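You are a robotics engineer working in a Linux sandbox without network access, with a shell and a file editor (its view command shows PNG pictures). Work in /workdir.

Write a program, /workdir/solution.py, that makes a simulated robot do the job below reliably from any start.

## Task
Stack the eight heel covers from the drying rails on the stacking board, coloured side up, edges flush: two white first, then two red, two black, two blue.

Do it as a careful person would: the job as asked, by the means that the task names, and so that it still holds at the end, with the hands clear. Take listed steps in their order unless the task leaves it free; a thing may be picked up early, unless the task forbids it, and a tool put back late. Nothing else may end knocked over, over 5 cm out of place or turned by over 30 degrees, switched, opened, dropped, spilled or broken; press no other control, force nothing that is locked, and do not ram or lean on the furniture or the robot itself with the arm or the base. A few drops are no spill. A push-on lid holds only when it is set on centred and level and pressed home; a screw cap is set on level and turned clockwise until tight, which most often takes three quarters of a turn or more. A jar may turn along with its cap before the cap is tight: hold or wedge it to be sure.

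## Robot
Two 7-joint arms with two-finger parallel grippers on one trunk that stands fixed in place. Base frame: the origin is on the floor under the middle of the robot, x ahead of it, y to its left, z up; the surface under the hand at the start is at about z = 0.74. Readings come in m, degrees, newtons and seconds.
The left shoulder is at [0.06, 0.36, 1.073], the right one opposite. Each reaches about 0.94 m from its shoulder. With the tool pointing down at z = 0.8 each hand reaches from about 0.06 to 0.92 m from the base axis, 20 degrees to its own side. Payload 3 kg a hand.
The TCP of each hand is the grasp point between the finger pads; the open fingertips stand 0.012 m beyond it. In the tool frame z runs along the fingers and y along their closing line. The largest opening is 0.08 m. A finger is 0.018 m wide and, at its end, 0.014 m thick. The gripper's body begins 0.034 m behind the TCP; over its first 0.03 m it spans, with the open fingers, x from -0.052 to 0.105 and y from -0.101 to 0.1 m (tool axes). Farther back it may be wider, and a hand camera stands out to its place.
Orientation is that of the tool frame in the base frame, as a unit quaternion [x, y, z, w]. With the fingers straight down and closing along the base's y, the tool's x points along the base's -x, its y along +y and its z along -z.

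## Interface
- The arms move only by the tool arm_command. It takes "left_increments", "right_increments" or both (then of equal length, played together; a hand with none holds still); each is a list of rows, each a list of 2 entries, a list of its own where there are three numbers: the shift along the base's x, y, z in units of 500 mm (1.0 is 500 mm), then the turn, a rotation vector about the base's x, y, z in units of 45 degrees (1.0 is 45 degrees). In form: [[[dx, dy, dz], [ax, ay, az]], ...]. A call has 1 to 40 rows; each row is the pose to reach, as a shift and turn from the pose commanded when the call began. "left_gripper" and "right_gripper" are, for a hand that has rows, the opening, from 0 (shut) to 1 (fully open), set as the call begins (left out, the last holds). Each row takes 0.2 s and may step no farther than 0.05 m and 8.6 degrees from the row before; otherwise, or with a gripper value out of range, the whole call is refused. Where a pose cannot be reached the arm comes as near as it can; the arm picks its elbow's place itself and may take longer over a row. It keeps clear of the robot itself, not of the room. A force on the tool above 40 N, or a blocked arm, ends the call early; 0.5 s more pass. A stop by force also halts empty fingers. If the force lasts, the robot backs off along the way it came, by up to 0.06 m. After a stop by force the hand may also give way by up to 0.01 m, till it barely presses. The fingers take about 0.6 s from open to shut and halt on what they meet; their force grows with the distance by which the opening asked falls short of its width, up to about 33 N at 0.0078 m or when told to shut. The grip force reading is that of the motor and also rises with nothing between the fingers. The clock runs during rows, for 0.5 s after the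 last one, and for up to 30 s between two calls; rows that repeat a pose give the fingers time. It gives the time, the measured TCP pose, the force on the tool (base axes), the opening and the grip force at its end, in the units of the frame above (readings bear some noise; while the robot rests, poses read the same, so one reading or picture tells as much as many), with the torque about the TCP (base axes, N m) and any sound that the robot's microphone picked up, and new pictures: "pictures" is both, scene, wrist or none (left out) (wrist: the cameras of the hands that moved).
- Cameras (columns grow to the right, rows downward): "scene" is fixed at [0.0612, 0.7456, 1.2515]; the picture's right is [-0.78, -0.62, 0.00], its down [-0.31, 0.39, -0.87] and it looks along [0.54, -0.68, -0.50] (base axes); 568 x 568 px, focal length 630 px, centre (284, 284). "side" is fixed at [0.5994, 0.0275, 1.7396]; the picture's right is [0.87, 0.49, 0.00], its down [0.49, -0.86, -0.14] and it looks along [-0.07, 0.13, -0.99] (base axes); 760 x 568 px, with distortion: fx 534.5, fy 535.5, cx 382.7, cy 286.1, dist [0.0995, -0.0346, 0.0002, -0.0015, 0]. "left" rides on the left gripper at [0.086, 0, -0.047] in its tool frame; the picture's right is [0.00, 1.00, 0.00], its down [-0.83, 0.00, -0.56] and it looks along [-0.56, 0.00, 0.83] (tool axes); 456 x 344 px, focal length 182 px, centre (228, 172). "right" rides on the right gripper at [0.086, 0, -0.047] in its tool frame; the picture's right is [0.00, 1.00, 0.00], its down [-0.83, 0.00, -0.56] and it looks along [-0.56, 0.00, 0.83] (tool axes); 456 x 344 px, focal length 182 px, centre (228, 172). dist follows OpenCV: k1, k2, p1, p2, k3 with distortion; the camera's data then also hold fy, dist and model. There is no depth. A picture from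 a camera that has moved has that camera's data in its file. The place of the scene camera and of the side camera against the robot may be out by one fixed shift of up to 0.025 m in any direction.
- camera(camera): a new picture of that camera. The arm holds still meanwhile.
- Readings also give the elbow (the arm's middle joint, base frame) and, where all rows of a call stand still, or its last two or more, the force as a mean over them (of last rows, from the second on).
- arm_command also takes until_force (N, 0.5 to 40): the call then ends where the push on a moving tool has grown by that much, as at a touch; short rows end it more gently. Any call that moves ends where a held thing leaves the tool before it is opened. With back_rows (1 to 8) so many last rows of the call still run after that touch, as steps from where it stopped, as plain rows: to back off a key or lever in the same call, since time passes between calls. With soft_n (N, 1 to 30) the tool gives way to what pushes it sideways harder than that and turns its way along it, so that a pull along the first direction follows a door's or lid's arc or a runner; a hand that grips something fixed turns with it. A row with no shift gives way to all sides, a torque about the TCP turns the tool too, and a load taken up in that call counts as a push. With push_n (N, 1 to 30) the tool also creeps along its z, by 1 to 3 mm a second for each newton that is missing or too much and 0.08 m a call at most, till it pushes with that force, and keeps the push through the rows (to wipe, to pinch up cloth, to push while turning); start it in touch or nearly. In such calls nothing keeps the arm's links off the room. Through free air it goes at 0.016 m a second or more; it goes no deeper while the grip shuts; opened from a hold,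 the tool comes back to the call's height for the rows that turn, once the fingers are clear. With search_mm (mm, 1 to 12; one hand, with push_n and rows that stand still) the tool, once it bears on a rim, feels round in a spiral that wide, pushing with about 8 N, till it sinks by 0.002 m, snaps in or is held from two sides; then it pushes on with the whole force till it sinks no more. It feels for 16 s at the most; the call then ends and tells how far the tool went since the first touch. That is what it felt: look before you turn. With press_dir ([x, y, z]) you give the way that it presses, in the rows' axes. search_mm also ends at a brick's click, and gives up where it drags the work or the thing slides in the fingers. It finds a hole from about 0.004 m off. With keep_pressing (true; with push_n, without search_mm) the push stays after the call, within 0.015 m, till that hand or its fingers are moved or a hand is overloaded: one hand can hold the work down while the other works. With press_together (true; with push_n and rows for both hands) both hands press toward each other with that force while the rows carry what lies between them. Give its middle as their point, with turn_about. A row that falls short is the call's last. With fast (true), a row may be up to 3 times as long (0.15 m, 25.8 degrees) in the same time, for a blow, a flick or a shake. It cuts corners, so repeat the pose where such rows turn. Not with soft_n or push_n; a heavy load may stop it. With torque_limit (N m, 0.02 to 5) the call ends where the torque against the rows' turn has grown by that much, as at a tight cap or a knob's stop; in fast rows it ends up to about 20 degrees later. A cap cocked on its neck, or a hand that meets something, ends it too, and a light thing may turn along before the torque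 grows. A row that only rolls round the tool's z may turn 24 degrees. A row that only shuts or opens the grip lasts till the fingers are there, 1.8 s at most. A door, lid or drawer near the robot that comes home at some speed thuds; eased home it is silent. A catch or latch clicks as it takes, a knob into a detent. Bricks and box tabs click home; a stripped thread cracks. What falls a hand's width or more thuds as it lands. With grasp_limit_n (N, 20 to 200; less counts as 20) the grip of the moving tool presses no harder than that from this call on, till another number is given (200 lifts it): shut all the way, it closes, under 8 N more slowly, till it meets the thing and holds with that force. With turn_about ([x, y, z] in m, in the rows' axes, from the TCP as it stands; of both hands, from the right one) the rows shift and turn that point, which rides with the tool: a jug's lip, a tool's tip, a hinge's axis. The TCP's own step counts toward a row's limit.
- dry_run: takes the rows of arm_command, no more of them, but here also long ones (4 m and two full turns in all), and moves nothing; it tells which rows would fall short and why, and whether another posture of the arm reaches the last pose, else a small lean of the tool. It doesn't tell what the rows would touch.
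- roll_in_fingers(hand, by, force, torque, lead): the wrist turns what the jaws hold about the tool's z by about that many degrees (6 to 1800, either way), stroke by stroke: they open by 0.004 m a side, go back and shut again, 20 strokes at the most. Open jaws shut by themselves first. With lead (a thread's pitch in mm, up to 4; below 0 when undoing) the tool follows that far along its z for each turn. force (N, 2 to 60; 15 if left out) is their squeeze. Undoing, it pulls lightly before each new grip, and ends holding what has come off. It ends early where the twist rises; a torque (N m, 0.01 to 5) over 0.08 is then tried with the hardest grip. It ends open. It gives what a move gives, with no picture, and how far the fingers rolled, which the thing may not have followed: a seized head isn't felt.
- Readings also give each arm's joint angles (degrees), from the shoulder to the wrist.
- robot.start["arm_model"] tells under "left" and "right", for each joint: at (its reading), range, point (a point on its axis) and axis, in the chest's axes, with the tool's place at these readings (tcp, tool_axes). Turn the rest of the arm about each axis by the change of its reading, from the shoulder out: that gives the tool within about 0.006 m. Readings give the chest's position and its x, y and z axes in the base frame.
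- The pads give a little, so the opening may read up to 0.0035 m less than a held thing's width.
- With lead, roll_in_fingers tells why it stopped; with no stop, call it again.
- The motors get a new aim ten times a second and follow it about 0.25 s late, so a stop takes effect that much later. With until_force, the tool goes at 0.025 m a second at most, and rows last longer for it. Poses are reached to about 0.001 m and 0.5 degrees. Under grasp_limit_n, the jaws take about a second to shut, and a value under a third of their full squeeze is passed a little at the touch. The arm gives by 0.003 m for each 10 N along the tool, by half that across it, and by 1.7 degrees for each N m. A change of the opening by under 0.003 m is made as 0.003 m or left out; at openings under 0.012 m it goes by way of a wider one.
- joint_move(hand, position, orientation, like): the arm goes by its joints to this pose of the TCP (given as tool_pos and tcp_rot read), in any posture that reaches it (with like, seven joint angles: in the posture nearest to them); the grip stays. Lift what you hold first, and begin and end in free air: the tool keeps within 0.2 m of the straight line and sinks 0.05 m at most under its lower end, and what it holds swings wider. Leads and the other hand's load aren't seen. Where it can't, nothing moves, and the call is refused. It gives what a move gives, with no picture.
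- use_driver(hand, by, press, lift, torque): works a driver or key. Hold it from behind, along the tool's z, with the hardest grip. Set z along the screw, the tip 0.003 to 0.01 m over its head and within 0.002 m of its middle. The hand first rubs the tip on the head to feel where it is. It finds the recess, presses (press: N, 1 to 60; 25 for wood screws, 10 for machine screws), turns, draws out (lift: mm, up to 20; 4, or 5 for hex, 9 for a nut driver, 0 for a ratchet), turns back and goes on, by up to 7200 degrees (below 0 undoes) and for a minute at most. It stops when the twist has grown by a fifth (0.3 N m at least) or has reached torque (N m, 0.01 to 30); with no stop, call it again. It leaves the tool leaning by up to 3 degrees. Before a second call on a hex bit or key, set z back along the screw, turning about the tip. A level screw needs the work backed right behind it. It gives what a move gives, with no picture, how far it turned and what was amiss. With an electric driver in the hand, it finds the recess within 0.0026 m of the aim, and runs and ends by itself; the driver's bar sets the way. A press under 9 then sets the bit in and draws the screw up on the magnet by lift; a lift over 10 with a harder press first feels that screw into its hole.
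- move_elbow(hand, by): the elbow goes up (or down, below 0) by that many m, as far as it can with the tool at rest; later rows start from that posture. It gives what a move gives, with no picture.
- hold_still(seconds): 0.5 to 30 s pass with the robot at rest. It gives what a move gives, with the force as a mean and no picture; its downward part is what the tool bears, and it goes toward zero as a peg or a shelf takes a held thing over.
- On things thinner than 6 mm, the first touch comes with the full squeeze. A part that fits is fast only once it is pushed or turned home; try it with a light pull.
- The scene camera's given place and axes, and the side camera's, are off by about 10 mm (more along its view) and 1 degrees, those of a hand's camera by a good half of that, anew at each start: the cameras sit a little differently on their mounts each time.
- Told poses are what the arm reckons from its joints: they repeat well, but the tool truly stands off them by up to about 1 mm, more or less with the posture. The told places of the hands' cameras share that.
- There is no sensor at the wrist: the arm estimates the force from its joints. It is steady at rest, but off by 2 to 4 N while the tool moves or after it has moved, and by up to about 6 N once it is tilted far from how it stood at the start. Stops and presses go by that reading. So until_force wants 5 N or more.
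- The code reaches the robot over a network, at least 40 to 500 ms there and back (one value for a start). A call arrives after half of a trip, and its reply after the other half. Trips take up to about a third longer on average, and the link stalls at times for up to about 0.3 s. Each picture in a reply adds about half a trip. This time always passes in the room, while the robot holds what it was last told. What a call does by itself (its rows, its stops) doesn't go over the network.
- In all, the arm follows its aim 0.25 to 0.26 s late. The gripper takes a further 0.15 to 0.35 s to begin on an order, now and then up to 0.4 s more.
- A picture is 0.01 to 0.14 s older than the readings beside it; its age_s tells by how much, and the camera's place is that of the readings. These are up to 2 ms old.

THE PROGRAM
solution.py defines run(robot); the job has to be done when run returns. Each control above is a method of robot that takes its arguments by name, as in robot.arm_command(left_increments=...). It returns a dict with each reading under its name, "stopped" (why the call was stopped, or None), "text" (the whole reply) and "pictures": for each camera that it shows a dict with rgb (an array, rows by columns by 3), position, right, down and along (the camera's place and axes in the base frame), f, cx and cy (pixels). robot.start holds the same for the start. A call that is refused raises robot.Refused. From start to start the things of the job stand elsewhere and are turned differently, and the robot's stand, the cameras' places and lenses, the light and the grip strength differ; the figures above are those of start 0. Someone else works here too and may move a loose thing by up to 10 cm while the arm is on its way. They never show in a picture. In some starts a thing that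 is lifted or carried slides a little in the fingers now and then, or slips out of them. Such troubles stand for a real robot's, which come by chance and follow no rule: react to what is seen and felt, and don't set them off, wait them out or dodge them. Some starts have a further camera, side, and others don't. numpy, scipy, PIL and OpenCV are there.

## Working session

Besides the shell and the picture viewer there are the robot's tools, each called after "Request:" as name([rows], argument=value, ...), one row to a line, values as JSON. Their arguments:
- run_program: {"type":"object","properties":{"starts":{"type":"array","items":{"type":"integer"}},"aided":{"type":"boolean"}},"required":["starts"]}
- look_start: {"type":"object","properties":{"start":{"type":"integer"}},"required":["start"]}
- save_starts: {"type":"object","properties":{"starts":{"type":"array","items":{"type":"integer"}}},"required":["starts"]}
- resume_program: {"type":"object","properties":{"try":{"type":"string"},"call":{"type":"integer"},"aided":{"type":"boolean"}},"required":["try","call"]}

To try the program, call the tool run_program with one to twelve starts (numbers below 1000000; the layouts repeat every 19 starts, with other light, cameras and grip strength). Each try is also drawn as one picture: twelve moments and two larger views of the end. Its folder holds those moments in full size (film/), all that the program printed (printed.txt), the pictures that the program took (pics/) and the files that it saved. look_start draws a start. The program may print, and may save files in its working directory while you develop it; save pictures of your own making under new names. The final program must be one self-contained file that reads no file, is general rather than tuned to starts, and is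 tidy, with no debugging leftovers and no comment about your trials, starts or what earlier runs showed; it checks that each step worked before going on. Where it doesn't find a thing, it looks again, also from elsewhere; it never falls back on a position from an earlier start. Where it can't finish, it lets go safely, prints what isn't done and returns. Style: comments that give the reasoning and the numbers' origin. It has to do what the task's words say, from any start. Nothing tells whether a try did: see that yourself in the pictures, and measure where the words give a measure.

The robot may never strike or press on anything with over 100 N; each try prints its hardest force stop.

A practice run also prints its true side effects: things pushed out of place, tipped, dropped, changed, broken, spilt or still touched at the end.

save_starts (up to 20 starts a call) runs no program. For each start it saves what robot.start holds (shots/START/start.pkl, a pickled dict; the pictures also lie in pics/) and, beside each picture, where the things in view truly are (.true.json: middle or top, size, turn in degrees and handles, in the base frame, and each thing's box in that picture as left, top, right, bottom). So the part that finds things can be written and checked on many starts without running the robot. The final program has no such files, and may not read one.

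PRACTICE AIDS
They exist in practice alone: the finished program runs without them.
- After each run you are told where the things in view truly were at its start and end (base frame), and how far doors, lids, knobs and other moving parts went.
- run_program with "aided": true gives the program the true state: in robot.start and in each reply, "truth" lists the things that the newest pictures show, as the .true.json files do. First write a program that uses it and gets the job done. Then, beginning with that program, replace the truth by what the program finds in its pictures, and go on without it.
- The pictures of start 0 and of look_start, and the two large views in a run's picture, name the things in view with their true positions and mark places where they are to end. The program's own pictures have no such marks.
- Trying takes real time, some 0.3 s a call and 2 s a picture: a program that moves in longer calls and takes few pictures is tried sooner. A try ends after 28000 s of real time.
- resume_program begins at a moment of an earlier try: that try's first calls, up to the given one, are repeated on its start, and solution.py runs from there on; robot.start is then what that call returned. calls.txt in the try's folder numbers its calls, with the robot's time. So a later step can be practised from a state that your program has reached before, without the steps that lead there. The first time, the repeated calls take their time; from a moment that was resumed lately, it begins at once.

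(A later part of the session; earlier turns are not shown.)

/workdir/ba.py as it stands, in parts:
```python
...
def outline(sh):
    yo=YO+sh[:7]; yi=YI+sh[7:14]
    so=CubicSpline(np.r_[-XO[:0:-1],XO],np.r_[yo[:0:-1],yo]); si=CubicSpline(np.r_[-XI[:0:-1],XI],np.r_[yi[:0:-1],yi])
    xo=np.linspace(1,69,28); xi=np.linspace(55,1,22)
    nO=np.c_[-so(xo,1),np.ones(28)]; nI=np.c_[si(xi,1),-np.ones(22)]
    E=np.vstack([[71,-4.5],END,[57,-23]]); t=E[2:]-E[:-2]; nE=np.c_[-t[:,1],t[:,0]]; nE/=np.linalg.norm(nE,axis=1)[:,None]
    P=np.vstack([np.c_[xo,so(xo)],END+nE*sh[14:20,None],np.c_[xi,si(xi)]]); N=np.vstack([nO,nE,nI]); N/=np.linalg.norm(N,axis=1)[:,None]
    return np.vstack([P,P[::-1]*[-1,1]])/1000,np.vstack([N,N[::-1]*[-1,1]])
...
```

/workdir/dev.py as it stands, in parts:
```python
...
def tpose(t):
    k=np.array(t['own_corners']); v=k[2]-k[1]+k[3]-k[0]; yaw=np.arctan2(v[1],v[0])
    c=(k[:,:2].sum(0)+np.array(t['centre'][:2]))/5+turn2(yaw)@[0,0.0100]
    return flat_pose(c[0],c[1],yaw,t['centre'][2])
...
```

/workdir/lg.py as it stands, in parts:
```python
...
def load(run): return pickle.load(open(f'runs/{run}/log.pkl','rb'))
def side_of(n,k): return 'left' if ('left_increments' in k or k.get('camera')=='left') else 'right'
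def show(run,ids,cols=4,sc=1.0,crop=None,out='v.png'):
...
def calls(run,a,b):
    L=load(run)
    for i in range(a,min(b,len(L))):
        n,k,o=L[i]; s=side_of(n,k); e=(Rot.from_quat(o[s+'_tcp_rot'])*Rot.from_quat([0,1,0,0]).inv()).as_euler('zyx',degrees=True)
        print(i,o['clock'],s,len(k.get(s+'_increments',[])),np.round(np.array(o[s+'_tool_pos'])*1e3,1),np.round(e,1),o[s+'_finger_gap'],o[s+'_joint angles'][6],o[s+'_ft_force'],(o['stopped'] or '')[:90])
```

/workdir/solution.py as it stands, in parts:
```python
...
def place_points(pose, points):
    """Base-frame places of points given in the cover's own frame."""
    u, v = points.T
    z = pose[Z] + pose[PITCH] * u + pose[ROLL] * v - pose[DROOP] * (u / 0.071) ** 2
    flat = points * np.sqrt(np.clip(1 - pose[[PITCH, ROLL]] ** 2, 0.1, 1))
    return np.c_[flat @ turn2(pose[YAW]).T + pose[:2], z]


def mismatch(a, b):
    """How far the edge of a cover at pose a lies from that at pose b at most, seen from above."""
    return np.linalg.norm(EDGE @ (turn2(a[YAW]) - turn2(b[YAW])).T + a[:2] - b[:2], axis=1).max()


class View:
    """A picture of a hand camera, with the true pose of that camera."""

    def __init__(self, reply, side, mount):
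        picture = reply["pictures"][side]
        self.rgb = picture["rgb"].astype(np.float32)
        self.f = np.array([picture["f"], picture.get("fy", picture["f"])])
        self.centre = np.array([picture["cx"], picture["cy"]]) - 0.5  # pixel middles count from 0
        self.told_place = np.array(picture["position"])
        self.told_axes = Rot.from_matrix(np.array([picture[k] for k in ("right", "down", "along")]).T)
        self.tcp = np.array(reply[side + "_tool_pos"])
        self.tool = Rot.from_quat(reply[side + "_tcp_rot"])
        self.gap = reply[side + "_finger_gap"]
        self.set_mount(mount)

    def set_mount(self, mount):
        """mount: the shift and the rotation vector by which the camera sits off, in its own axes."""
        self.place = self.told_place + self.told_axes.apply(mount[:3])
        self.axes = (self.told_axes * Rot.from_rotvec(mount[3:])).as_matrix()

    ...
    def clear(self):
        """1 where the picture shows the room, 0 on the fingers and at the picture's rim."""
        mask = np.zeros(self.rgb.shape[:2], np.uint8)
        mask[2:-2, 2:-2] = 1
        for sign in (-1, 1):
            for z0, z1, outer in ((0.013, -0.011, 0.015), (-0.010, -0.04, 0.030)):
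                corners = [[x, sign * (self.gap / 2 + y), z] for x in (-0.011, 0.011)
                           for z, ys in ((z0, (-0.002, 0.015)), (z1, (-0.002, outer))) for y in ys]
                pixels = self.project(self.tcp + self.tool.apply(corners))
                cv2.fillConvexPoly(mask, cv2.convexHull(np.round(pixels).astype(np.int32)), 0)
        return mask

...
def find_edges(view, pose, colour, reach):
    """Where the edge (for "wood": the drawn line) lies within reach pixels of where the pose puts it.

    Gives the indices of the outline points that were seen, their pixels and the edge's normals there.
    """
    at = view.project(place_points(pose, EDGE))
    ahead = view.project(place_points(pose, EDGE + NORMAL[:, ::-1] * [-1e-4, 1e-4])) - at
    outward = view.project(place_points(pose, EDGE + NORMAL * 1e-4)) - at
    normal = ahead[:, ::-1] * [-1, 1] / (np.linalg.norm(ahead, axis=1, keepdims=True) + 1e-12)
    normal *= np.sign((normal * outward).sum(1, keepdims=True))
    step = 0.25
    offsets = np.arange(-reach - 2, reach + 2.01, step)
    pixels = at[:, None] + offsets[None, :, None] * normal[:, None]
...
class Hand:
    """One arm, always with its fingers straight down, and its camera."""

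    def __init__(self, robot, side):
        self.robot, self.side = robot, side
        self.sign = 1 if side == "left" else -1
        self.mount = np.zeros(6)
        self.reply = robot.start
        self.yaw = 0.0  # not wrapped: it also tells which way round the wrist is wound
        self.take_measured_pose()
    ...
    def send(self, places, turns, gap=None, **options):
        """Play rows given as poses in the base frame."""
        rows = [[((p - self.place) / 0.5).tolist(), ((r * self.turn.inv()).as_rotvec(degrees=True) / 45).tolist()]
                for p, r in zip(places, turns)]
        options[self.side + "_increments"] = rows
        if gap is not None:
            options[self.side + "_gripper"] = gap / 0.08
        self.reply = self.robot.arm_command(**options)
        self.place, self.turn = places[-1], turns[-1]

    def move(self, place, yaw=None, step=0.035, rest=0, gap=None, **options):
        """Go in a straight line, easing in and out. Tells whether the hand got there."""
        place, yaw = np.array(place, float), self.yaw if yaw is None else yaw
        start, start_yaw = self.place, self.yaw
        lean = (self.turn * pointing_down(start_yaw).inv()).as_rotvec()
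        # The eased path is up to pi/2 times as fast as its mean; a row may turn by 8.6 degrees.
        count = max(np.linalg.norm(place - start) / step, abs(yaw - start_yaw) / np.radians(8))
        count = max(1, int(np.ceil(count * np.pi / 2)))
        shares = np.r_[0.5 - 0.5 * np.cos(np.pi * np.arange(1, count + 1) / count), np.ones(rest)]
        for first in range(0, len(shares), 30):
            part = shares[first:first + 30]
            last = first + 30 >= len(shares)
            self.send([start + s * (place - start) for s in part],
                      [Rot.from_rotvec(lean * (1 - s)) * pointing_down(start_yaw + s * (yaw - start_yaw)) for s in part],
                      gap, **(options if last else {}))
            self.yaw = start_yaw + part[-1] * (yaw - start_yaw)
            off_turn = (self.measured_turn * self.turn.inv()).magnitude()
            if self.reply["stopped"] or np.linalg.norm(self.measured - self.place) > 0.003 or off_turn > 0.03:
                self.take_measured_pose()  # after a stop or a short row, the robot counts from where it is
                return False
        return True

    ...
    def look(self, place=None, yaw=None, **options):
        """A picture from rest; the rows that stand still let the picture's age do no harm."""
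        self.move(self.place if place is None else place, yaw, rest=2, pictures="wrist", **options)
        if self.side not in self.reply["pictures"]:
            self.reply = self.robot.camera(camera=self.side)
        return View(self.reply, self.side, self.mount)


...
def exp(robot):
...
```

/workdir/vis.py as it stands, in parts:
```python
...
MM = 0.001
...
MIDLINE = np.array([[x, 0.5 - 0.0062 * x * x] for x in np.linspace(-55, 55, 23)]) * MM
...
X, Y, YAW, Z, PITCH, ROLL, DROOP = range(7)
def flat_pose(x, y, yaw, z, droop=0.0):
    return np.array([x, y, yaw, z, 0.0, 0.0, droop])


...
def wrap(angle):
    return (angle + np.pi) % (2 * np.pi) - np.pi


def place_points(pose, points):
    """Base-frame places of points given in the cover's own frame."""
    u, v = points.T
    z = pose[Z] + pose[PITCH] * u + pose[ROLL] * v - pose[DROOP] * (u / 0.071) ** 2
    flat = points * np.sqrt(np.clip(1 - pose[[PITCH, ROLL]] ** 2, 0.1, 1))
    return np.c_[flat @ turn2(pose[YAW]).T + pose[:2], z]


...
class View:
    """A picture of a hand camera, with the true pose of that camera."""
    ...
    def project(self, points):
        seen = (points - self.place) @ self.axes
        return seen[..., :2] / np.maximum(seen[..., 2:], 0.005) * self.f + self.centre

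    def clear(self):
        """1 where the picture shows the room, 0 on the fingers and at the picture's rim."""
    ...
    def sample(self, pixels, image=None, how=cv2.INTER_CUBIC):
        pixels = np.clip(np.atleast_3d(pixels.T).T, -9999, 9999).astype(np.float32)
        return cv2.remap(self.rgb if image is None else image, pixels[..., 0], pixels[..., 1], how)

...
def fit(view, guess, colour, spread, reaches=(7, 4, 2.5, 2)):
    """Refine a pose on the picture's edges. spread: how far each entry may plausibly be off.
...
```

```bash
cd /workdir && cat e5.py t_search.py t_hand.py && ls runs runs/007_start16 && cat runs/007_start16/notes.txt | cut -c1-170 | head -80
```

```text
def alld(o,ref):
    t=[t for t in o.get('truth',[]) if t['name']=='heel cover' and np.linalg.norm(np.array(t['centre'][:2])-ref[:2])<0.035]
    t.sort(key=lambda t:t['centre'][2]+np.mean(np.array(t['own_corners'])[:,2]))
    return ' '.join('(%.1f,%.1f,%.1f|%d)'%(*rel(tpose(x),ref)[:3],round(x['centre'][2]*1e3-755)) for x in t)
def exp(robot):
    N=robot.note
    h=Hand(robot,'left'); h.mount=np.array([-0.1,6.2,-9.78,-0.94,-8.32,12.68])*MM
    tg=flat_pose(.64769,.01028,np.radians(30.19),0.755)
    def at(u,v,z): return [*(tg[:2]+turn2(tg[YAW])@[u*MM,v*MM]),z]
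    h.look(at(0,0,0.81),tg[YAW],gap=0.046); N('stack',alld(h.reply,tg))
    for g in (0.040,0.0385):
        h.move(at(0,0,0.755+TIP+0.0003),step=0.012,rest=1); h.set_gap(g,pictures='wrist'); N('squeezed',h.gap,h.reply['left_grip_force'],alld(h.reply,tg))
        h.set_gap(0.046); h.look(at(0,0,0.81),step=0.012); N('squared',g,alld(h.reply,tg))
    spots=[(0.46,0.0),(0.46,0.08),(0.46,0.16)]
    for k,(dz,g) in enumerate(((-0.0003,0.036),(0.0003,0.036),(-0.0008,0.036))):
        n=sum(1 for t in h.reply['truth'] if t['name']=='heel cover' and np.linalg.norm(np.array(t['centre'][:2])-tg[:2])<0.035)
        h.move(at(0,0,0.755+(n-1)*0.00105+dz+TIP),tg[YAW],step=0.012,rest=2); z=h.measured[2]; h.set_gap(g)
        h.look(at(0,0,0.81),step=0.012); N('top pick',n,dz,round((z-h.place[2])*1e3,1),alld(h.reply,tg))
        h.move([*spots[k],0.81],0); h.move([*spots[k],0.74+TIP+0.001],step=0.012); h.set_gap(0.048); h.look([*spots[k],0.80])
        g0=flat_pose(*spots[k],0,0.741); N('on table',alld(h.reply,g0))
        for dz2,g2 in ((0.0005,0.036),(0.0,0.036),(-0.001,0.036),(-0.001,0.032)):
            h.move([*spots[k],0.74+TIP+dz2],step=0.012,rest=2); F=h.reply['left_ft_force'];z=h.measured[2]; h.set_gap(g2)
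            h.look([*spots[k],0.78],step=0.012); N('  flat pick',dz2,g2,z,F,alld(h.reply,g0))
            h.move([*spots[k],0.74+TIP+0.001],step=0.012); h.set_gap(0.048); h.move([*spots[k],0.77])
            if k: break
        h.move([*spots[k],0.81])
        h.look(at(0,0,0.81),tg[YAW],gap=0.046); N('stack',alld(h.reply,tg))
from vis import *
import pickle,time,json,glob
np.set_printoptions(precision=1,suppress=True,linewidth=150)
for s in range(19):
    d=pickle.load(open(f'shots/{s}/start.pkl','rb'))
    for side in ('right',):
        v=View(d,side,np.zeros(6)); t=time.time()
        f=search(v,0.765,[0.6,v.tcp[1]],[0.2,0.3],10)
        print(s,side,round(time.time()-t,1),' '.join(f"{colour_at(v,p)}:{sc:.2f}@{p[1]:.2f}/{np.degrees(p[2]):.0f}" for sc,p in f))
import vis
from vis import *
from lg import load, side_of
exec(open('dev.py').read().split('def setup')[0])
np.set_printoptions(precision=1,suppress=True,linewidth=170)
M={'007_start16':{'right':[-0.65,1.96,6.43,1.31,7.94,-4.19],'left':[0.75,1.09,-5.27,-6.58,13.59,-1.86]},'007_start3':{'right':[-3.73,-2.39,0.11,-1.53,11.46,8.48],'left':[-0.1,6.2,-9.78,-0.94,-8.32,12.68]}}
def pp(pose,points):
    u,v=points.T
    z=pose[Z]+pose[PITCH]*u+pose[ROLL]*v-pose[DROOP]*(u/0.071)**2
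    w=np.exp(-(u/W)**2)
    z=z+B*w
    points=np.c_[u,v*(1-S*w)]
    flat=points*np.sqrt(np.clip(1-pose[[PITCH,ROLL]]**2,0.1,1))
    return np.c_[flat@turn2(pose[YAW]).T+pose[:2],z]
vis.place_points=pp
data=[]
for run in M:
    L=load(run); col=None
    for l in open(f'runs/{run}/notes.txt'):
        w=l.split(); i=int(w[0][1:-1])
        if w[1]=='---': col=w[3]; gap=w[4]; depth=float(w[5])
        if w[1] in('over',) and gap!='38':
            n,k,o=L[i]; s=side_of(n,k); v=View(o,s,np.array(M[run][s])*MM)
            t=[t for t in o['truth'] if t['name']=='heel cover' and t['centre'][2]>0.79][0]
            tp=tpose(t); yaw=(v.tool*Rot.from_quat([0,1,0,0]).inv()).as_rotvec()[2]
            yaw+=np.pi*round(wrap(tp[YAW]-yaw)/np.pi)
            data.append((v,col,flat_pose(*v.tcp[:2],yaw,v.tcp[2]-0.012+depth*MM-0.003),tp,run[-2:],s[0],gap))
for W,B,S in ((0.025,0.003,0.04),(0.015,0.003,0.05),(0.015,0.004,0.05),(0.02,0.0,0.0)):
    E=[]
    for v,col,g,tp,*x in data:
        p,q=fit(v,g,col,[.004,.004,.06,.003,.08,.08,.003],(14,8,4,2.5))
        E.append(np.r_[rel(p,g),q*10,rel(tp,g)[:3]])
        if W==0.015 and B==0.003: print(x,col,E[-1])
    E=np.array(E); print(W,B,S,E.mean(0),E.std(0),(E[:,:3]-E[:,8:]).std(0))
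runs:
002_start4
003_start0
004_start0
004_start7
005_start0
006_start0
007_start16
007_start3
008_start3

runs/007_start16:
calls.txt
film
film.png
log.pkl
notes.txt
pics
printed.txt
solution.py
[9] cal right [-0.65  1.96  6.43  1.31  7.94 -4.19] [620.53  -5.13 163.12 755.2    0.     0.     0.  ] 0.9528301886792453
[16] cal left [ 0.75  1.09 -5.27 -6.58 13.59 -1.86] [620.18  -4.36 163.31 755.2    0.     0.     0.  ] 0.9716981132075472
[19] --- 0 white 37 3 pick [ 0.4  0.3  0.1 -0.2  0.2 -0.2  0. ] 1.0
[24] turned T(-0.8,0.1,0.0) z[ -5   0  17 -26  -8]
[25] on rails T(-0.3,-0.7,-0.3) z[ 3  2 13  5  2]
[29] repick [-1.   3.5  2.7  0.3 -0.3 -0.1  0.4] 1.0 T(-0.5,3.1,2.6) z[-1  0 -1 -1  0]
[31] closed 0.0374 [-0.1 -0.3] T(0.6,0.4,-0.4) z[-1  0 -1 -1  0]
[32] lifted T(0.3,-0.4,-0.1) z[-4 -3 -3 -5 -4]
[33] over T(0.3,0.5,-0.3) z[-4 -3 -2 -5 -6]
[34] down [-0.2 -0.2  0.1] T(0.5,0.2,-0.3) z[0 0 0 1 0]
[36] placed [ 0.6 -0.1  0.4  0.1 -0.3  0.  -0.2] 1.0 T(0.5,-0.2,-0.0) z[-1 -1 -1 -1 -1]
[37] --- 1 red 37 3 pick [ 0.1  0.1  0.2  0.3  0.2 -0.1  0.5] 1.0
[42] turned T(-0.1,1.5,-0.7) z[ -4   5 -15 -13  -2]
[43] on rails T(0.1,-0.5,0.7) z[ 0  4 -2 -4  0]
[47] repick [-0.6  1.   0.7  0.7 -0.1 -0.   0.6] 1.0 T(-0.5,0.7,0.3) z[-1  0 -1 -1  0]
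[49] closed 0.0381 [ 0.1 -0.4] T(0.3,0.5,-0.1) z[-2 -1 -2 -2 -1]
[50] lifted T(0.3,0.5,-0.1) z[-4 -4 -2 -3 -5]
[51] over T(-0.7,0.3,0.3) z[-4 -4 -1 -4 -7]
[52] down [ 0.1 -0.4  0.1] T(0.2,0.7,-0.0) z[0 0 0 1 0]
[54] placed [-0.1 -1.7  0.3 -0.5 -0.5  0.3  0.2] 0.98 T(0.1,-2.0,0.4) z[0 0 0 0 0]
[55] --- 2 blue 36 3 pick [ 0.3  0.3  0.1  0.2 -0.  -0.1  0.4] 1.0
[60] turned T(-0.9,0.3,-0.3) z[ -5  -1  17 -24  -7]
[61] on rails T(-0.3,-1.1,-1.7) z[ 4  3 16  7  3]
[65] repick [-1.8  2.6  2.5  0.3 -0.1 -0.2  1.4] 1.0 T(-1.4,2.3,2.3) z[-1  0 -2 -1  0]
[67] closed 0.0358 [ 0.5 -0.2] T(0.5,0.7,-0.2) z[ 0  1 -1  0  1]
[68] lifted T(1.4,-0.2,0.1) z[-3 -3 -1 -2 -4]
[69] over T(1.0,0.1,-0.0) z[-4 -3 -1 -3 -5]
[70] down [ 0.2 -0.2  0.2] T(0.5,0.2,0.4) z[ 0  0  0  1 -1]
[72] placed [ 0.3  0.3  0.7 -0.4 -0.1 -0.2  0.1] 0.99 T(0.7,-0.4,0.4) z[-1 -1 -1 -1 -1]
[73] --- 3 black 38 3 pick [ 0.4  0.   0.3 -0.1  0.1  0.2  0.1] 0.97
[78] turned T(-0.6,-0.1,0.0) z[ -9  -3 -22 -19  -5]
[79] on rails T(-1.0,-0.7,1.0) z[-1  0 -2 -2  0]
[83] repick [-1.6  1.8  1.5  0.2 -0.   0.1  0.6] 0.97 T(-1.3,1.3,1.6) z[-1  0 -1 -1  0]
[85] closed 0.0384 [-0.   0.1] T(0.3,-0.1,0.1) z[-1  0 -1 -1  0]
[86] lifted T(0.3,0.3,0.5) z[ -7  -4 -15 -16  -4]
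[87] over T(0.4,-0.0,0.2) z[ -8  -5 -16 -17  -5]
[88] down [-0.2  0.  -0.1] T(0.5,-0.0,-0.0) z[ 0  0 -1 -1 -1]
[90] placed [-0.4 -1.   0.3 -1.5 -0.4  0.9 -0.1] 0.95 T(0.4,-0.9,0.4) z[-1 -1 -1 -1 -1]
[93] --- 4 white 37 2 pick [-0.3  0.9  0.5  0.1  0.2 -0.  -0. ] 1.0
[98] turned T(0.6,0.1,0.0) z[ -5  -7 -23  16   0]
[99] on rails T(-0.6,-1.5,1.4) z[ 5  2  5 21  3]
[103] repick [ 0.8  1.7 -1.7 -0.5 -0.2 -0.3 -0.2] 1.0 T(0.5,2.1,-1.9) z[-1  0 -1 -1  0]
[105] closed 0.0374 [-0.1  0.2] T(-0.3,0.4,-0.2) z[-1  0 -1 -1  0]
[106] lifted T(-0.5,0.4,-0.3) z[-4 -4 -4 -5 -4]
[107] over T(-0.4,0.3,-0.2) z[-4 -3 -3 -5 -5]
[108] down [ 0.1  0.3 -0.2] T(-0.3,0.1,-0.5) z[-1 -1 -1 -1 -1]
[110] placed [-0.1 -0.9  0.2 -1.3 -0.1 -0.3 -0.4] 0.79 T(0.0,-0.6,-0.1) z[-1 -1 -1 -1 -1]
[111] --- 5 red 37 4 pick [-0.2  0.9  0.5  0.   0.3 -0.3  0.4] 1.0
[116] turned T(0.6,0.1,0.0) z[ -4  -6 -23  16   0]
[117] on rails T(-0.1,-1.1,1.7) z[ 5  3  9 15  3]
[121] repick [ 1.4  0.7 -1.  -0.6 -0.3 -0.6 -0. ] 1.0 T(1.4,1.3,-1.0) z[-1  0 -1 -2  0]
[123] closed 0.0374 [-0.3  0.1] T(-0.1,0.6,0.0) z[-1  0 -1 -2  0]
[124] lifted T(-0.8,0.4,-0.3) z[-4 -4 -4 -4 -4]
[125] over T(-0.1,0.2,-0.6) z[-4 -3 -3 -5 -5]
[126] down [ 0.3  0.1 -0.2] T(-0.3,0.1,-0.5) z[ 0  0  1  1 -1]
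[128] placed [-0.1 -1.5  0.1 -2.3 -0.2  0.2 -0.4] 0.93 T(0.0,-0.6,-0.1) z[-1 -1 -1 -1 -1]
[129] --- 6 blue 35 3 pick [-0.3  0.8  0.5  0.1  0.1  0.1  0.2] 1.0
[134] turned T(0.7,0.5,0.7) z[ -5  -7 -25  17  -1]
[135] on rails T(-0.4,-1.7,4.7) z[ 6  3  8 24  4]
[139] repick [ 1.8  0.8  0.9 -0.5 -0.4 -0.4  0.8] 1.0 T(1.8,1.3,1.0) z[-1  0 -1 -2  0]
[141] closed 0.0352 [ 0.2 -0.3] T(-0.1,1.1,0.1) z[0 1 1 1 1]
[142] lifted T(0.5,0.7,-0.2) z[-3 -5 -2 -1 -4]
[143] over T(0.5,0.6,-0.2) z[-3 -4 -1 -1 -5]
[144] down [-0.3  0.4  0.4] T(0.5,0.6,-0.2) z[ 1  0  2  3 -1]
[146] placed [ 0.4 -0.6  0.1 -1.4 -0.  -0.3  0.1] 0.84 T(0.4,-0.3,-0.1) z[-1 -1 -1 -1 -1]
[147] --- 7 black 37 3 pick [-0.1  1.3  0.5  0.2  0.1  0.3  0.3] 0.97
[152] turned T(0.6,-0.9,0.0) z[ -4  -7 -25  18   1]
[153] on rails T(-0.6,-1.7,1.0) z[ 5  3  6 18  3]
[157] repick [ 1.4  0.6 -1.7 -0.2 -0.1  0.1 -0.2] 0.97 T(1.3,0.9,-1.6) z[-1  0 -1 -1  0]
[159] closed 0.0374 [ 0.2 -0. ] T(-0.1,0.5,-0.3) z[-1  0 -1 -1  0]
[160] lifted T(-0.1,-0.1,-0.3) z[-4 -5 -5 -4 -3]
[161] over T(0.1,0.5,-0.1) z[-4 -4 -4 -4 -4]
[162] down [ 0.1  0.2 -0.2] T(-0.0,0.0,0.4) z[-1 -2 -1 -1 -2]
[164] placed [-0.1 -1.6  0.5 -2.2 -0.2  0.4 -0.3] 0.88 T(-0.2,-1.0,0.6) z[-2 -2 -2 -2 -2]
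```

View /workdir/start0/pics/000_side.png

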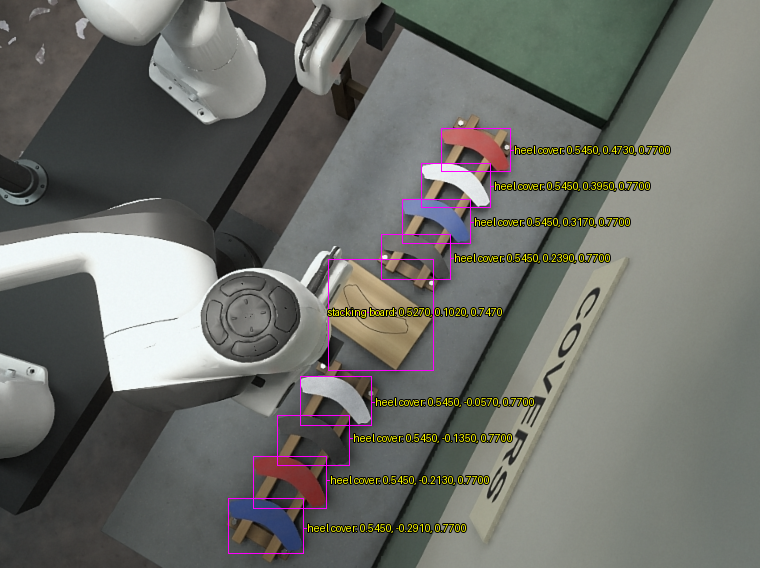

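```bash
cd /workdir && python -c "
from lg import *
show('007_start16',[5,6,7,19,24,29,33,36,73,90,110,164],cols=4,sc=0.85)
calls('007_start16',0,20)
"; cat shots/0/pics/*side.true.json | head -c 2500
```

```text
0 0.0 right 0 [ 571.6 -112.9 1000.1] [ 0.  0. -0.] 0.08 26.5 [0.0, 0.0, 0.0] 
1 0.9 right 1 [ 571.6 -112.9 1000.2] [ 0.  0. -0.] 0.08 26.5 [0.0, 0.0, 0.0] 
2 4.3 right 13 [ 665.4 -358.2  919.8] [ 0.  0. -0.] 0.08 -0.9 [-0.8, -0.2, -0.2] 
3 5.3 left 1 [ 396.9  356.1 1041.5] [ 0.  0. -0.] 0.08 -0.3 [0.6, 0.1, 0.1] 
4 9.0 left 14 [664.6 361.7 919.5] [ 0.   0.1 -0. ] 0.08 0.3 [-1.2, 1.1, 2.8] 
5 13.6 right 19 [622.1   1.5 899.8] [ 0.  0. -0.] 0.08 34.8 [0.0, 0.3, 1.2] 
6 16.3 right 7 [627.4  32.5 809.9] [ 0.  0. -0.] 0.08 37.3 [-0.7, -0.1, 1.0] 
7 19.8 right 13 [597.3   2.5 819.9] [54.9 -0.1  0.1] 0.08 -11.8 [-0.1, 0.4, 0.7] 
8 25.6 right 24 [598.  -17.1 820.2] [-54.8  -0.1   0.2] 0.08 83.5 [0.3, -0.1, -0.7] 
9 29.1 right 13 [627.7 -47.3 809.9] [-0.1  0.  -0.1] 0.08 31.5 [-0.8, 0.1, 0.6] 
10 33.1 right 3 [627.7 -47.3 860. ] [-0.1  0.  -0.1] 0.08 31.2 [0.0, 0.4, 0.0] 
11 36.8 right 15 [ 664.7 -358.4  920.1] [-0.1  0.  -0.1] 0.08 -0.2 [0.0, 0.5, -0.3] 
12 41.4 left 19 [622.1   1.9 900.3] [ 0.  0. -0.] 0.08 36.3 [-1.7, 0.6, 1.8] 
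13 44.0 left 7 [628.5  31.5 809.9] [ 0.  0. -0.] 0.08 34.5 [0.5, 1.1, 0.6] 
14 47.6 left 13 [599.1   1.1 820.3] [55.   0.3 -0. ] 0.08 86.6 [-1.8, -0.3, 2.0] 
15 53.3 left 24 [598.9 -18.7 819.7] [-54.7  -0.1   0.1] 0.08 -9.1 [-1.5, 0.3, 1.0] 
16 56.8 left 13 [629.1 -48.4 809.5] [-0.1 -0.1  0.1] 0.08 39.5 [-0.5, -1.0, 1.6] 
17 60.8 left 3 [628.9 -48.5 860. ] [-0.1 -0.1  0.1] 0.08 39.2 [0.9, 0.2, -0.5] 
18 65.3 left 19 [665.6 362.  920.4] [-0.1 -0.1  0.1] 0.08 -0.1 [0.6, 1.2, -0.2] 
19 68.8 right 13 [ 694.8 -147.6  825.4] [-0.1  0.  -0.1] 0.0499 19.8 [-1.2, 0.0, 0.3] 
{"time_s": 0.0, "things": [{"name": "heel cover", "centre": [0.545, 0.395, 0.77], "corners": [[0.474, 0.39, 0.769], [0.478, 0.379, 0.769], [0.612, 0.379, 0.769], [0.616, 0.39, 0.769]], "top_z": 0.771, "own_corners": [[0.514, 0.417, 0.771], [0.488, 0.372, 0.77], [0.602, 0.372, 0.77], [0.576, 0.417, 0.771]], "lies_open": 1.0, "box": [421, 163, 490, 207]}, {"name": "heel cover", "centre": [0.545, -0.057, 0.77], "corners": [[0.474, -0.062, 0.769], [0.478, -0.073, 0.769], [0.612, -0.073, 0.769], [0.616, -0.062, 0.769]], "top_z": 0.771, "own_corners": [[0.514, -0.035, 0.771], [0.488, -0.08, 0.77], [0.602, -0.08, 0.77], [0.576, -0.035, 0.771]], "lies_open": 1.0, "box": [300, 376, 371, 425]}, {"name": "heel cover", "centre": [0.545, 0.473, 0.77], "corners": [[0.474, 0.468, 0.769], [0.478, 0.457, 0.769], [0.612, 0.457, 0.769], [0.616, 0.468, 0.769]], "top_z": 0.771, "own_corners": [[0.514, 0.495, 0.771], [0.488, 0.449, 0.77], [0.602, 0.45, 0.77], [0.576, 0.495, 0.771]], "lies_open": 1.0, "box": [441, 128, 510, 171]}, {"name": "heel cover", "centre": [0.545, -0.213, 0.77], "corners": [[0.474, -0.218, 0.769], [0.478, -0.229, 0.769], [0.612, -0.229, 0.769], [0.616, -0.218, 0.769]], "top_z": 0.771, "own_corners": [[0.514,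 -0.191, 0.771], [0.488, -0.237, 0.77], [0.602, -0.236, 0.77], [0.576, -0.191, 0.771]], "lies_open": 1.0, "box": [253, 456, 326, 508]}, {"name": "heel cover", "centre": [0.545, 0.239, 0.77], "corners": [[0.474, 0.234, 0.769], [0.478, 0.223, 0.769], [0.612, 0.223, 0.769], [0.616, 0.234, 0.769]], "top_z": 0.771, "own_corners": [[0.514, 0.261, 0.771], [0.488, 0.215, 0.77], [0.602, 0.216, 0.77], [0.576, 0.261, 0.771]], "lies_open": 1.0, "box": [381, 234, 450, 279]}, {"name": "heel cover", "centre": [0.545, -0.135, 0.77], "corners": [[0.474, -0.14, 0.769], [0.478, -0.151, 0.769], [0.612, -0.151, 0.769], [0.616, -0.14, 0.769]], "top_z": 0.771, "own_corners": [[0.514, -0.113, 0.771], [0.488, -0.159, 0.77], [0.602, -0.158, 0.77], [0.576, -0.113, 0.771]], "lies_open": 1.0, "box": [277, 415, 349, 465]}, {"name": "heel cover", "centre": [0.545, 0.317, 0.77], "corners": [[0.474, 0.312, 0.769], [0.478, 0.301, 0.769], [0.612, 0.301, 0.769], [0.616, 0.312, 0.769]], "top_z": 0.771, "own_corners": [[0.514, 0.339, 0.771], [0.488, 0.293, 0.77], [0.602, 0.294, 0.77], [0.576, 0.339, 0.771]], "lies_open": 1.0, "box": [402, 199, 470, 243]}, {"name": "heel cover", "centre": [0.545, -0.291, 0.77], "corners": [[0.474, -0.296, 0.769], [0.478, -0.307, 0.769], [0.612, -0.307, 0.76
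```

View /workdir/v.png

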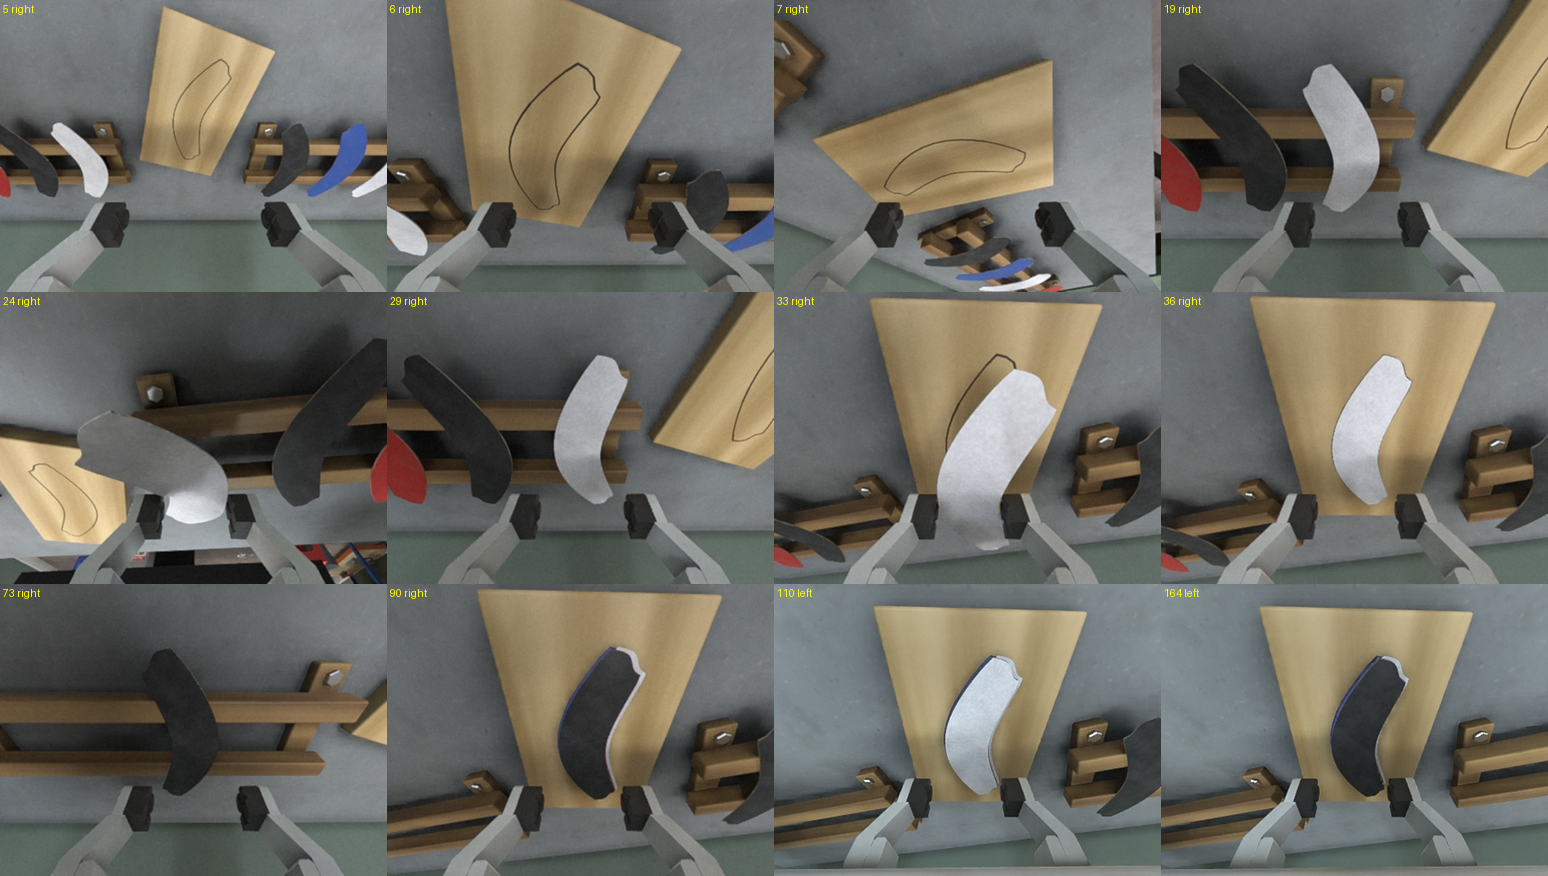

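```bash
cd /workdir && cat > t_col.py <<'E'
from vis import *
from lg import load, side_of
import pickle,json,glob
exec(open('dev.py').read().split('def setup')[0])
np.set_printoptions(precision=2,suppress=True,linewidth=170)
M={'007_start16':{'right':[-0.65,1.96,6.43,1.31,7.94,-4.19],'left':[0.75,1.09,-5.27,-6.58,13.59,-1.86]},'007_start3':{'right':[-3.73,-2.39,0.11,-1.53,11.46,8.48],'left':[-0.1,6.2,-9.78,-0.94,-8.32,12.68]}}
def level(v):
    p=v.rgb[:230:4,::4].reshape(-1,3); grey=p.max(1)<1.3*p.min(1)
    return np.median(p[grey,1])
def inside(v,p):
    px=v.project(place_points(p,MIDLINE)); s=v.sample(px,v.clear(),cv2.INTER_NEAREST).ravel()>0
    if s.sum()<15: return None
    return np.median(v.sample(px).reshape(-1,3)[s],axis=0)
cols=['blue','red','black','white','black','blue','white','red']
R={c:[] for c in cols}
for s in range(19):
    d=pickle.load(open(f'shots/{s}/start.pkl','rb'))
    T=json.load(open(glob.glob(f'shots/{s}/pics/*scene.true.json')[0]))['things']
    T=sorted([t for t in T if t['name']=='heel cover'],key=lambda t:t['centre'][1])
    if len(T)!=8: print('n',s,len(T)); continue
    for side in ('left','right'):
        v=View(d,side,np.zeros(6))
        for t,c in zip(T,cols):
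            p=tpose(t)
            if inside(v,p) is None: continue
            p,q=fit(v,p,c,[.01,.01,.03,.004,.01,.01,.001])
            x=inside(v,p)
            if q>0.7 and x is not None: R[c].append([*x,x[1]/level(v),x[0]/x[1],x[2]/x[0]])
for c in R: a=np.array(R[c]); print(c,len(a),a.min(0),a.max(0))
for run in M:
    L=load(run)
    for l in open(f'runs/{run}/notes.txt'):
        w=l.split(); i=int(w[0][1:-1])
        if w[1]=='---': col=w[3]
        if w[1] in('---','placed','repick','lifted','over'):
            n,k,o=L[i]; s=side_of(n,k); v=View(o,s,np.array(M[run][s])*MM)
            yaw=(v.tool*Rot.from_quat([0,1,0,0]).inv()).as_rotvec()[2]
            t=[t for t in o['truth'] if t['name']=='heel cover' and np.linalg.norm(np.array(t['centre'][:2])-v.tcp[:2])<0.03]
            tp=tpose(max(t,key=lambda t:t['centre'][2])); yaw+=np.pi*round(wrap(tp[YAW]-yaw)/np.pi)
            g=flat_pose(*v.tcp[:2],yaw,v.tcp[2]-0.012)
            p,q=fit(v,g,col,[.004,.004,.06,.003,.08,.08,.003],(14,8,4,2.5))
            x=inside(v,tp)
            print(f'{w[1][:4]}:{col}:{q:.2f}',(f'({x[1]/level(v):.2f})' if col in('white','black') and x is not None else ''),end=' ' if w[1]!='placed' else '\n')
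E
python t_col.py
```

```text
blue 51 [34.08 50.37 86.84  0.57  0.64  2.1 ] [ 89.85 118.68 221.07   1.01   0.8    2.96]
red 41 [103.17  27.93  23.91   0.32   2.6    0.23] [213.42  72.64  76.88   0.63   3.69   0.38]
black 49 [31.33 30.61 28.49  0.35  0.9   0.91] [77.08 74.12 78.9   0.64  1.06  1.25]
white 52 [147.51 142.53 140.05   1.44   0.92   0.94] [254.99 255.   255.     2.47   1.05   1.11]
---:white:0.21 (1.74) repi:white:0.17 (1.83) lift:white:0.56 (1.56) over:white:0.49 (1.51) plac:white:0.00 (1.80)
---:red:0.00  repi:red:0.00  lift:red:0.57  over:red:0.55  plac:red:0.00 
---:blue:0.00  repi:blue:0.00  lift:blue:0.54  over:blue:0.53  plac:blue:0.00 
---:black:0.16 (0.43) repi:black:0.30 (0.47) lift:black:0.31 (0.60) over:black:0.35 (0.55) plac:black:0.24 (0.44)
---:white:0.20 (1.53) repi:white:0.18 (1.53) lift:white:0.52 (1.11) over:white:0.45 (1.15) plac:white:0.19 (1.36)
---:red:0.00  repi:red:0.00  lift:red:0.60  over:red:0.58  plac:red:0.00 
---:blue:0.00  repi:blue:0.00  lift:blue:0.55  over:blue:0.54  plac:blue:0.00 
---:black:0.24 (0.38) repi:black:0.19 (0.37) lift:black:0.58 (0.32) over:black:0.59 (0.31) plac:black:0.18 (0.34)
---:white:0.17 (1.68) lift:white:0.53 (1.17) over:white:0.54 (1.64) plac:white:0.00 (1.90)
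---:red:0.00  lift:red:0.56  over:red:0.55  plac:red:0.00 
---:blue:0.00  lift:blue:0.54  over:blue:0.51  plac:blue:0.00 
---:black:0.17 (0.47) lift:black:0.39 (0.49) over:black:0.46 (0.53) plac:black:0.10 (0.46)
---:white:0.18 (1.52) lift:white:0.54 (1.24) over:white:0.57 (1.35) plac:white:0.14 (1.65)
---:red:0.16  lift:red:0.57  over:red:0.56  plac:red:0.00 
---:blue:0.00  lift:blue:0.50  over:blue:0.52  plac:blue:0.00 
---:black:0.32 (0.36) lift:black:0.58 (0.31) over:black:0.57 (0.34) plac:black:0.23 (0.37)
```

```bash
cd /workdir && cat > main.py <<'E'
"""Stack the eight heel covers on the outline that is drawn on the stacking board.

Each hand serves the rack on its own side and finds everything with its own camera, which it first
calibrates on the drawn outline. It takes a cover by the edges of its waist, lays it on the stack,
squares the stack between its fingers and checks the result in a picture.
"""
from dataclasses import dataclass

import cv2
import numpy as np
from scipy.interpolate import CubicSpline
from scipy.ndimage import gaussian_filter1d
from scipy.optimize import least_squares
from scipy.spatial.transform import Rotation as Rot

ORDER = ["white", "white", "red", "red", "black", "black", "blue", "blue"]
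MM = 0.001

# Heights of the three surfaces and the sizes of the things, as measured on the workplace.
BENCH, BOARD, RAILS = 0.740, 0.755, 0.770
LEATHER = 1.03 * MM                  # what one cover adds to the stack
BOARD_HALF = np.array([0.095, 0.060])
BOARD_MIDDLE = np.array([0, -0.0073])  # in the frame of the drawn outline

TIP = 0.012                          # the fingertips stand this far beyond the TCP
EYE = 0.054                          # with the TCP this high over a cover, all of it shows clear of the fingers
CARRY = RAILS + 0.045                # a held cover clears the racks even where its tips hang down

# Openings. The waist is about 39 mm wide between the fingers.
OPEN = 0.050                         # fits between the neighbours on the rails, which are 78 mm apart
GRIP = 0.0365                        # arches the leather a little, which keeps its tips up; it springs back flat
WIDE = 0.056                         # comes down beside a stack whose top cover lies some mm off
SQUARE = 0.040                       # pushes the edges into line without squeezing them

OVERTURN = 1.033                     # held leather turns this much farther than the wrist
FLUSH = 1.6 * MM                     # three times what a picture's measurement scatters
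TOUCH = 7                            # N, clear of the error of the force reading


class Trouble(Exception):
    """The job cannot go on."""


# ---------------------------------------------------------------------------------------------
# The shape of a cover

def cover_outline():
    """Points and outward normals of a cover's edge, measured in mm from close pictures.

    The cover's own frame: x along its length, y toward the bulging edge, origin in
    the middle of the waist, where the fingers take it.
    """
    def arc(x, y, at):
        curve = CubicSpline(np.r_[-np.array(x[:0:-1]), x], np.r_[y[:0:-1], y])
        return np.c_[at, curve(at)]

    outer = arc([0, 12, 24, 36, 48, 60, 71], [19.1, 18.2, 15.0, 10.1, 3.5, -4.8, -14.2],
                np.linspace(1.2, 69.0, 26))
    end = [[70.4, -19.5], [69.7, -21.6], [68.8, -23.5], [66.6, -25.9], [63.3, -27.6], [60.0, -29.5],
           [58.4, -31.5]]
    inner = arc([0, 9, 18, 28, 38, 48, 57], [-18.4, -19.2, -21.1, -23.8, -27.3, -31.0, -33.5],
                np.linspace(55.0, 1.2, 20))
    points = np.vstack([outer, end, inner])
    along = np.vstack([np.gradient(np.array(part), axis=0) for part in (outer, end, inner)])
    normals = along[:, ::-1] * [-1, 1] / np.linalg.norm(along, axis=1, keepdims=True)
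    return np.vstack([points, points[::-1] * [-1, 1]]) * MM, np.vstack([normals, normals[::-1] * [-1, 1]])


EDGE, NORMAL = cover_outline()
INSIDE = np.array([[x, y - 0.0056 * x * x] for x in np.linspace(-54, 54, 19) for y in (-8, 0, 8)]) * MM

# A pose is [x, y, yaw, z, pitch, roll, droop]: the last three are the slopes along and
# across the cover and how far its tips hang down.
X, Y, YAW, Z, PITCH, ROLL, DROOP = range(7)

# How far each entry of a pose may plausibly be off a guess.
LYING = [0.005, 0.005, 0.10, 0.002, 0.01, 0.01, 0.001]
STRAYED = [0.005, 0.005, 0.10, 0.008, 0.10, 0.10, 0.004]
STACKED = [0.005, 0.005, 0.10, 1e-6, 1e-6, 1e-6, 1e-6]
HELD = [0.004, 0.004, 0.06, 0.003, 0.08, 0.08, 0.003]


def flat_pose(x, y, yaw, z):
    return np.array([x, y, yaw, z, 0.0, 0.0, 0.0])


def turn2(angle):
    return np.array([[np.cos(angle), -np.sin(angle)], [np.sin(angle), np.cos(angle)]])


def wrap(angle):
    return (angle + np.pi) % (2 * np.pi) - np.pi


def place_points(pose, points):
    """Base-frame places of points given in the cover's own frame."""
    u, v = points.T
    z = pose[Z] + pose[PITCH] * u + pose[ROLL] * v - pose[DROOP] * (u / 0.071) ** 2
    flat = points * np.sqrt(np.clip(1 - pose[[PITCH, ROLL]] ** 2, 0.1, 1))
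    return np.c_[flat @ turn2(pose[YAW]).T + pose[:2], z]


def mismatch(a, b):
    """How far the edge of a cover at pose a lies from that at pose b at most, seen from above."""
    return np.linalg.norm(EDGE @ (turn2(a[YAW]) - turn2(b[YAW])).T + a[:2] - b[:2], axis=1).max()


def overlies(pose, under):
    """Which edge points of a cover lie over the face of another one."""
    contour = (place_points(under, EDGE)[:, :2] / MM).astype(np.float32)
    return np.array([cv2.pointPolygonTest(contour, (x, y), True) > 0.6
                     for x, y, _ in place_points(pose, EDGE) / MM])


# ---------------------------------------------------------------------------------------------
# Finding that shape in a picture

class View:
    """A picture of a hand camera, with the true pose of that camera."""

    def __init__(self, reply, side, mount):
        picture = reply["pictures"][side]
        self.rgb = picture["rgb"].astype(np.float32)
        self.f = np.array([picture["f"], picture.get("fy", picture["f"])])
        self.centre = np.array([picture["cx"], picture["cy"]]) - 0.5  # pixel middles count from 0
        self.told_place = np.array(picture["position"])
        self.told_axes = Rot.from_matrix(np.array([picture[k] for k in ("right", "down", "along")]).T)
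        self.tcp = np.array(reply[side + "_tool_pos"])
        self.set_mount(mount)
        self.clear = self.finger_mask(Rot.from_quat(reply[side + "_tcp_rot"]), reply[side + "_finger_gap"])
        # The grey bench fills most of the upper two thirds and serves as the measure of brightness.
        upper = self.rgb[:len(self.rgb) * 2 // 3:4, ::4].reshape(-1, 3)
        greyness = upper.min(1) / (upper.max(1) + 1)
        self.grey = np.median(upper[greyness >= min(0.75, np.percentile(greyness, 80)), 1])

    def set_mount(self, mount):
        """mount: the shift and the rotation vector by which the camera sits off, in its own axes."""
        self.place = self.told_place + self.told_axes.apply(mount[:3])
        self.axes = (self.told_axes * Rot.from_rotvec(mount[3:])).as_matrix()

    def project(self, points):
        seen = (points - self.place) @ self.axes
        return seen[..., :2] / np.maximum(seen[..., 2:], 0.005) * self.f + self.centre

    def finger_mask(self, tool, gap):
        """1 where the picture shows the room, 0 on the fingers and at the picture's rim."""
        mask = np.zeros(self.rgb.shape[:2], np.uint8)
        mask[2:-2, 2:-2] = 1
        for sign in (-1, 1):
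            for z0, z1, outer in ((0.013, -0.011, 0.015), (-0.010, -0.04, 0.030)):  # pad, then shank
                corners = [[x, sign * (gap / 2 + y), z] for x in (-0.011, 0.011)
                           for z, ys in ((z0, (-0.002, 0.015)), (z1, (-0.002, outer))) for y in ys]
                pixels = self.project(self.tcp + tool.apply(corners))
                cv2.fillConvexPoly(mask, cv2.convexHull(np.round(pixels).astype(np.int32)), 0)
        return mask

    def sample(self, pixels, image=None, how=cv2.INTER_CUBIC):
        pixels = np.clip(np.atleast_3d(pixels.T).T, -9999, 9999).astype(np.float32)
        return cv2.remap(self.rgb if image is None else image, pixels[..., 0], pixels[..., 1], how)

    def shows(self, pixels):
        return self.sample(pixels, self.clear, cv2.INTER_NEAREST) > 0

    def colours(self, points):
        """The names of the colours at those points that are in view. A cover's tan back counts as wood.

        The limits lie about midway between the leathers' values; the 8 keeps grain in dark places out.
        """
        pixels = self.project(points)
        r, g, b = self.sample(pixels).reshape(-1, 3)[self.shows(pixels).ravel()].T
        return np.select([r > 1.7 * g + 8, b > 1.4 * r + 8, r > 1.18 * b + 8, g > 0.87 * self.grey],
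                         ["red", "blue", "wood", "white"], "black")


def face_colour(view, pose):
    """The colour that fills a contour, or None if none does."""
    names, counts = np.unique(view.colours(place_points(pose, INSIDE)), return_counts=True)
    if counts.sum() < len(INSIDE) / 3 or counts.max() < 0.8 * counts.sum():
        return None
    return str(names[counts.argmax()])


def board_around(view, pose, margin):
    """Whether the board lies, to within margin, where it would if the drawn outline had this pose."""
    half, steps = BOARD_HALF - margin, np.linspace(-1, 1, 15)
    sides = [np.c_[steps, np.full(15, s)] for s in (-1, 1)] + [np.c_[np.full(15, s), steps] for s in (-1, 1)]
    level = flat_pose(*pose[:3], BOARD)
    seen = [view.colours(place_points(level, side * half + BOARD_MIDDLE)) for side in sides]
    # The stack or a stray cover may hide a part of a side; bare bench along a side means that the board is off.
    shares = [np.mean(names == "wood") for names in seen if len(names) > 3]
    return len(shares) > 2 and min(shares) > 0.45 and np.mean(shares) > 0.8


def search(view, z, centre, half, most=8):
    """Rough poses of the cover-shaped contours at height z within half of centre, best first.

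    Only the direction of edges counts, so any colour on any ground is found, the drawn line too.
    """
    cell, radius = 1.5 * MM, 0.075
    xs, ys = (np.arange(c - h - radius, c + h + radius, cell) for c, h in zip(centre, half))
    grid = np.meshgrid(xs, ys)
    pixels = view.project(np.dstack([*grid, np.full_like(grid[0], z)]))
    top = cv2.GaussianBlur(np.log(view.sample(pixels, how=cv2.INTER_LINEAR) + 20), (0, 0), 0.7)
    gx, gy = cv2.Sobel(top, cv2.CV_32F, 1, 0) / 8, cv2.Sobel(top, cv2.CV_32F, 0, 1) / 8
    xx, yy, xy = (cv2.GaussianBlur(m.sum(2), (0, 0), 0.8) for m in (gx * gx, gy * gy, gx * gy))
    weight = cv2.erode(view.shows(pixels).astype(np.uint8), np.ones((5, 5), np.uint8)) / (xx + yy + 0.03 ** 2)
    field = [cv2.GaussianBlur(m * weight, (0, 0), 1.0) for m in (xx - yy, 2 * xy)]  # doubled edge angle
    best, best_yaw = np.full(weight.shape, -1.0, np.float32), np.zeros(weight.shape)
    r = int(radius / cell) + 1
    for yaw in np.radians(np.arange(0, 360, 3)):
        col, row = (np.round(EDGE @ turn2(yaw).T / cell).astype(int) + r).T
        doubled = 2 * (np.arctan2(NORMAL[:, 1], NORMAL[:, 0]) + yaw)
        score = 0
        for part, wanted in zip(field, (np.cos(doubled), np.sin(doubled))):
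            kernel = np.zeros((2 * r + 1, 2 * r + 1), np.float32)
            np.add.at(kernel, (row, col), wanted / len(EDGE))
            score = score + cv2.filter2D(part, -1, kernel, borderType=cv2.BORDER_CONSTANT)
        best_yaw[score > best] = yaw
        best = np.maximum(best, score)
    best[:r - 1], best[1 - r:], best[:, :r - 1], best[:, 1 - r:] = -1, -1, -1, -1
    found = []
    while len(found) < most and best.max() > 0.25:  # a whole contour scores 0.5 to 1
        row, col = np.unravel_index(best.argmax(), best.shape)
        found.append(flat_pose(xs[col], ys[row], wrap(best_yaw[row, col]), z))
        cv2.circle(best, (int(col), int(row)), int(0.02 / cell), -1, -1)
    return found


def find_edges(view, pose, colour, reach):
    """Where the edge (for "wood": the drawn line) lies within reach pixels of where the pose puts it.

    Gives for each outline point whether it was seen, its pixel and the edge's normal there.
    """
    at = view.project(place_points(pose, EDGE))
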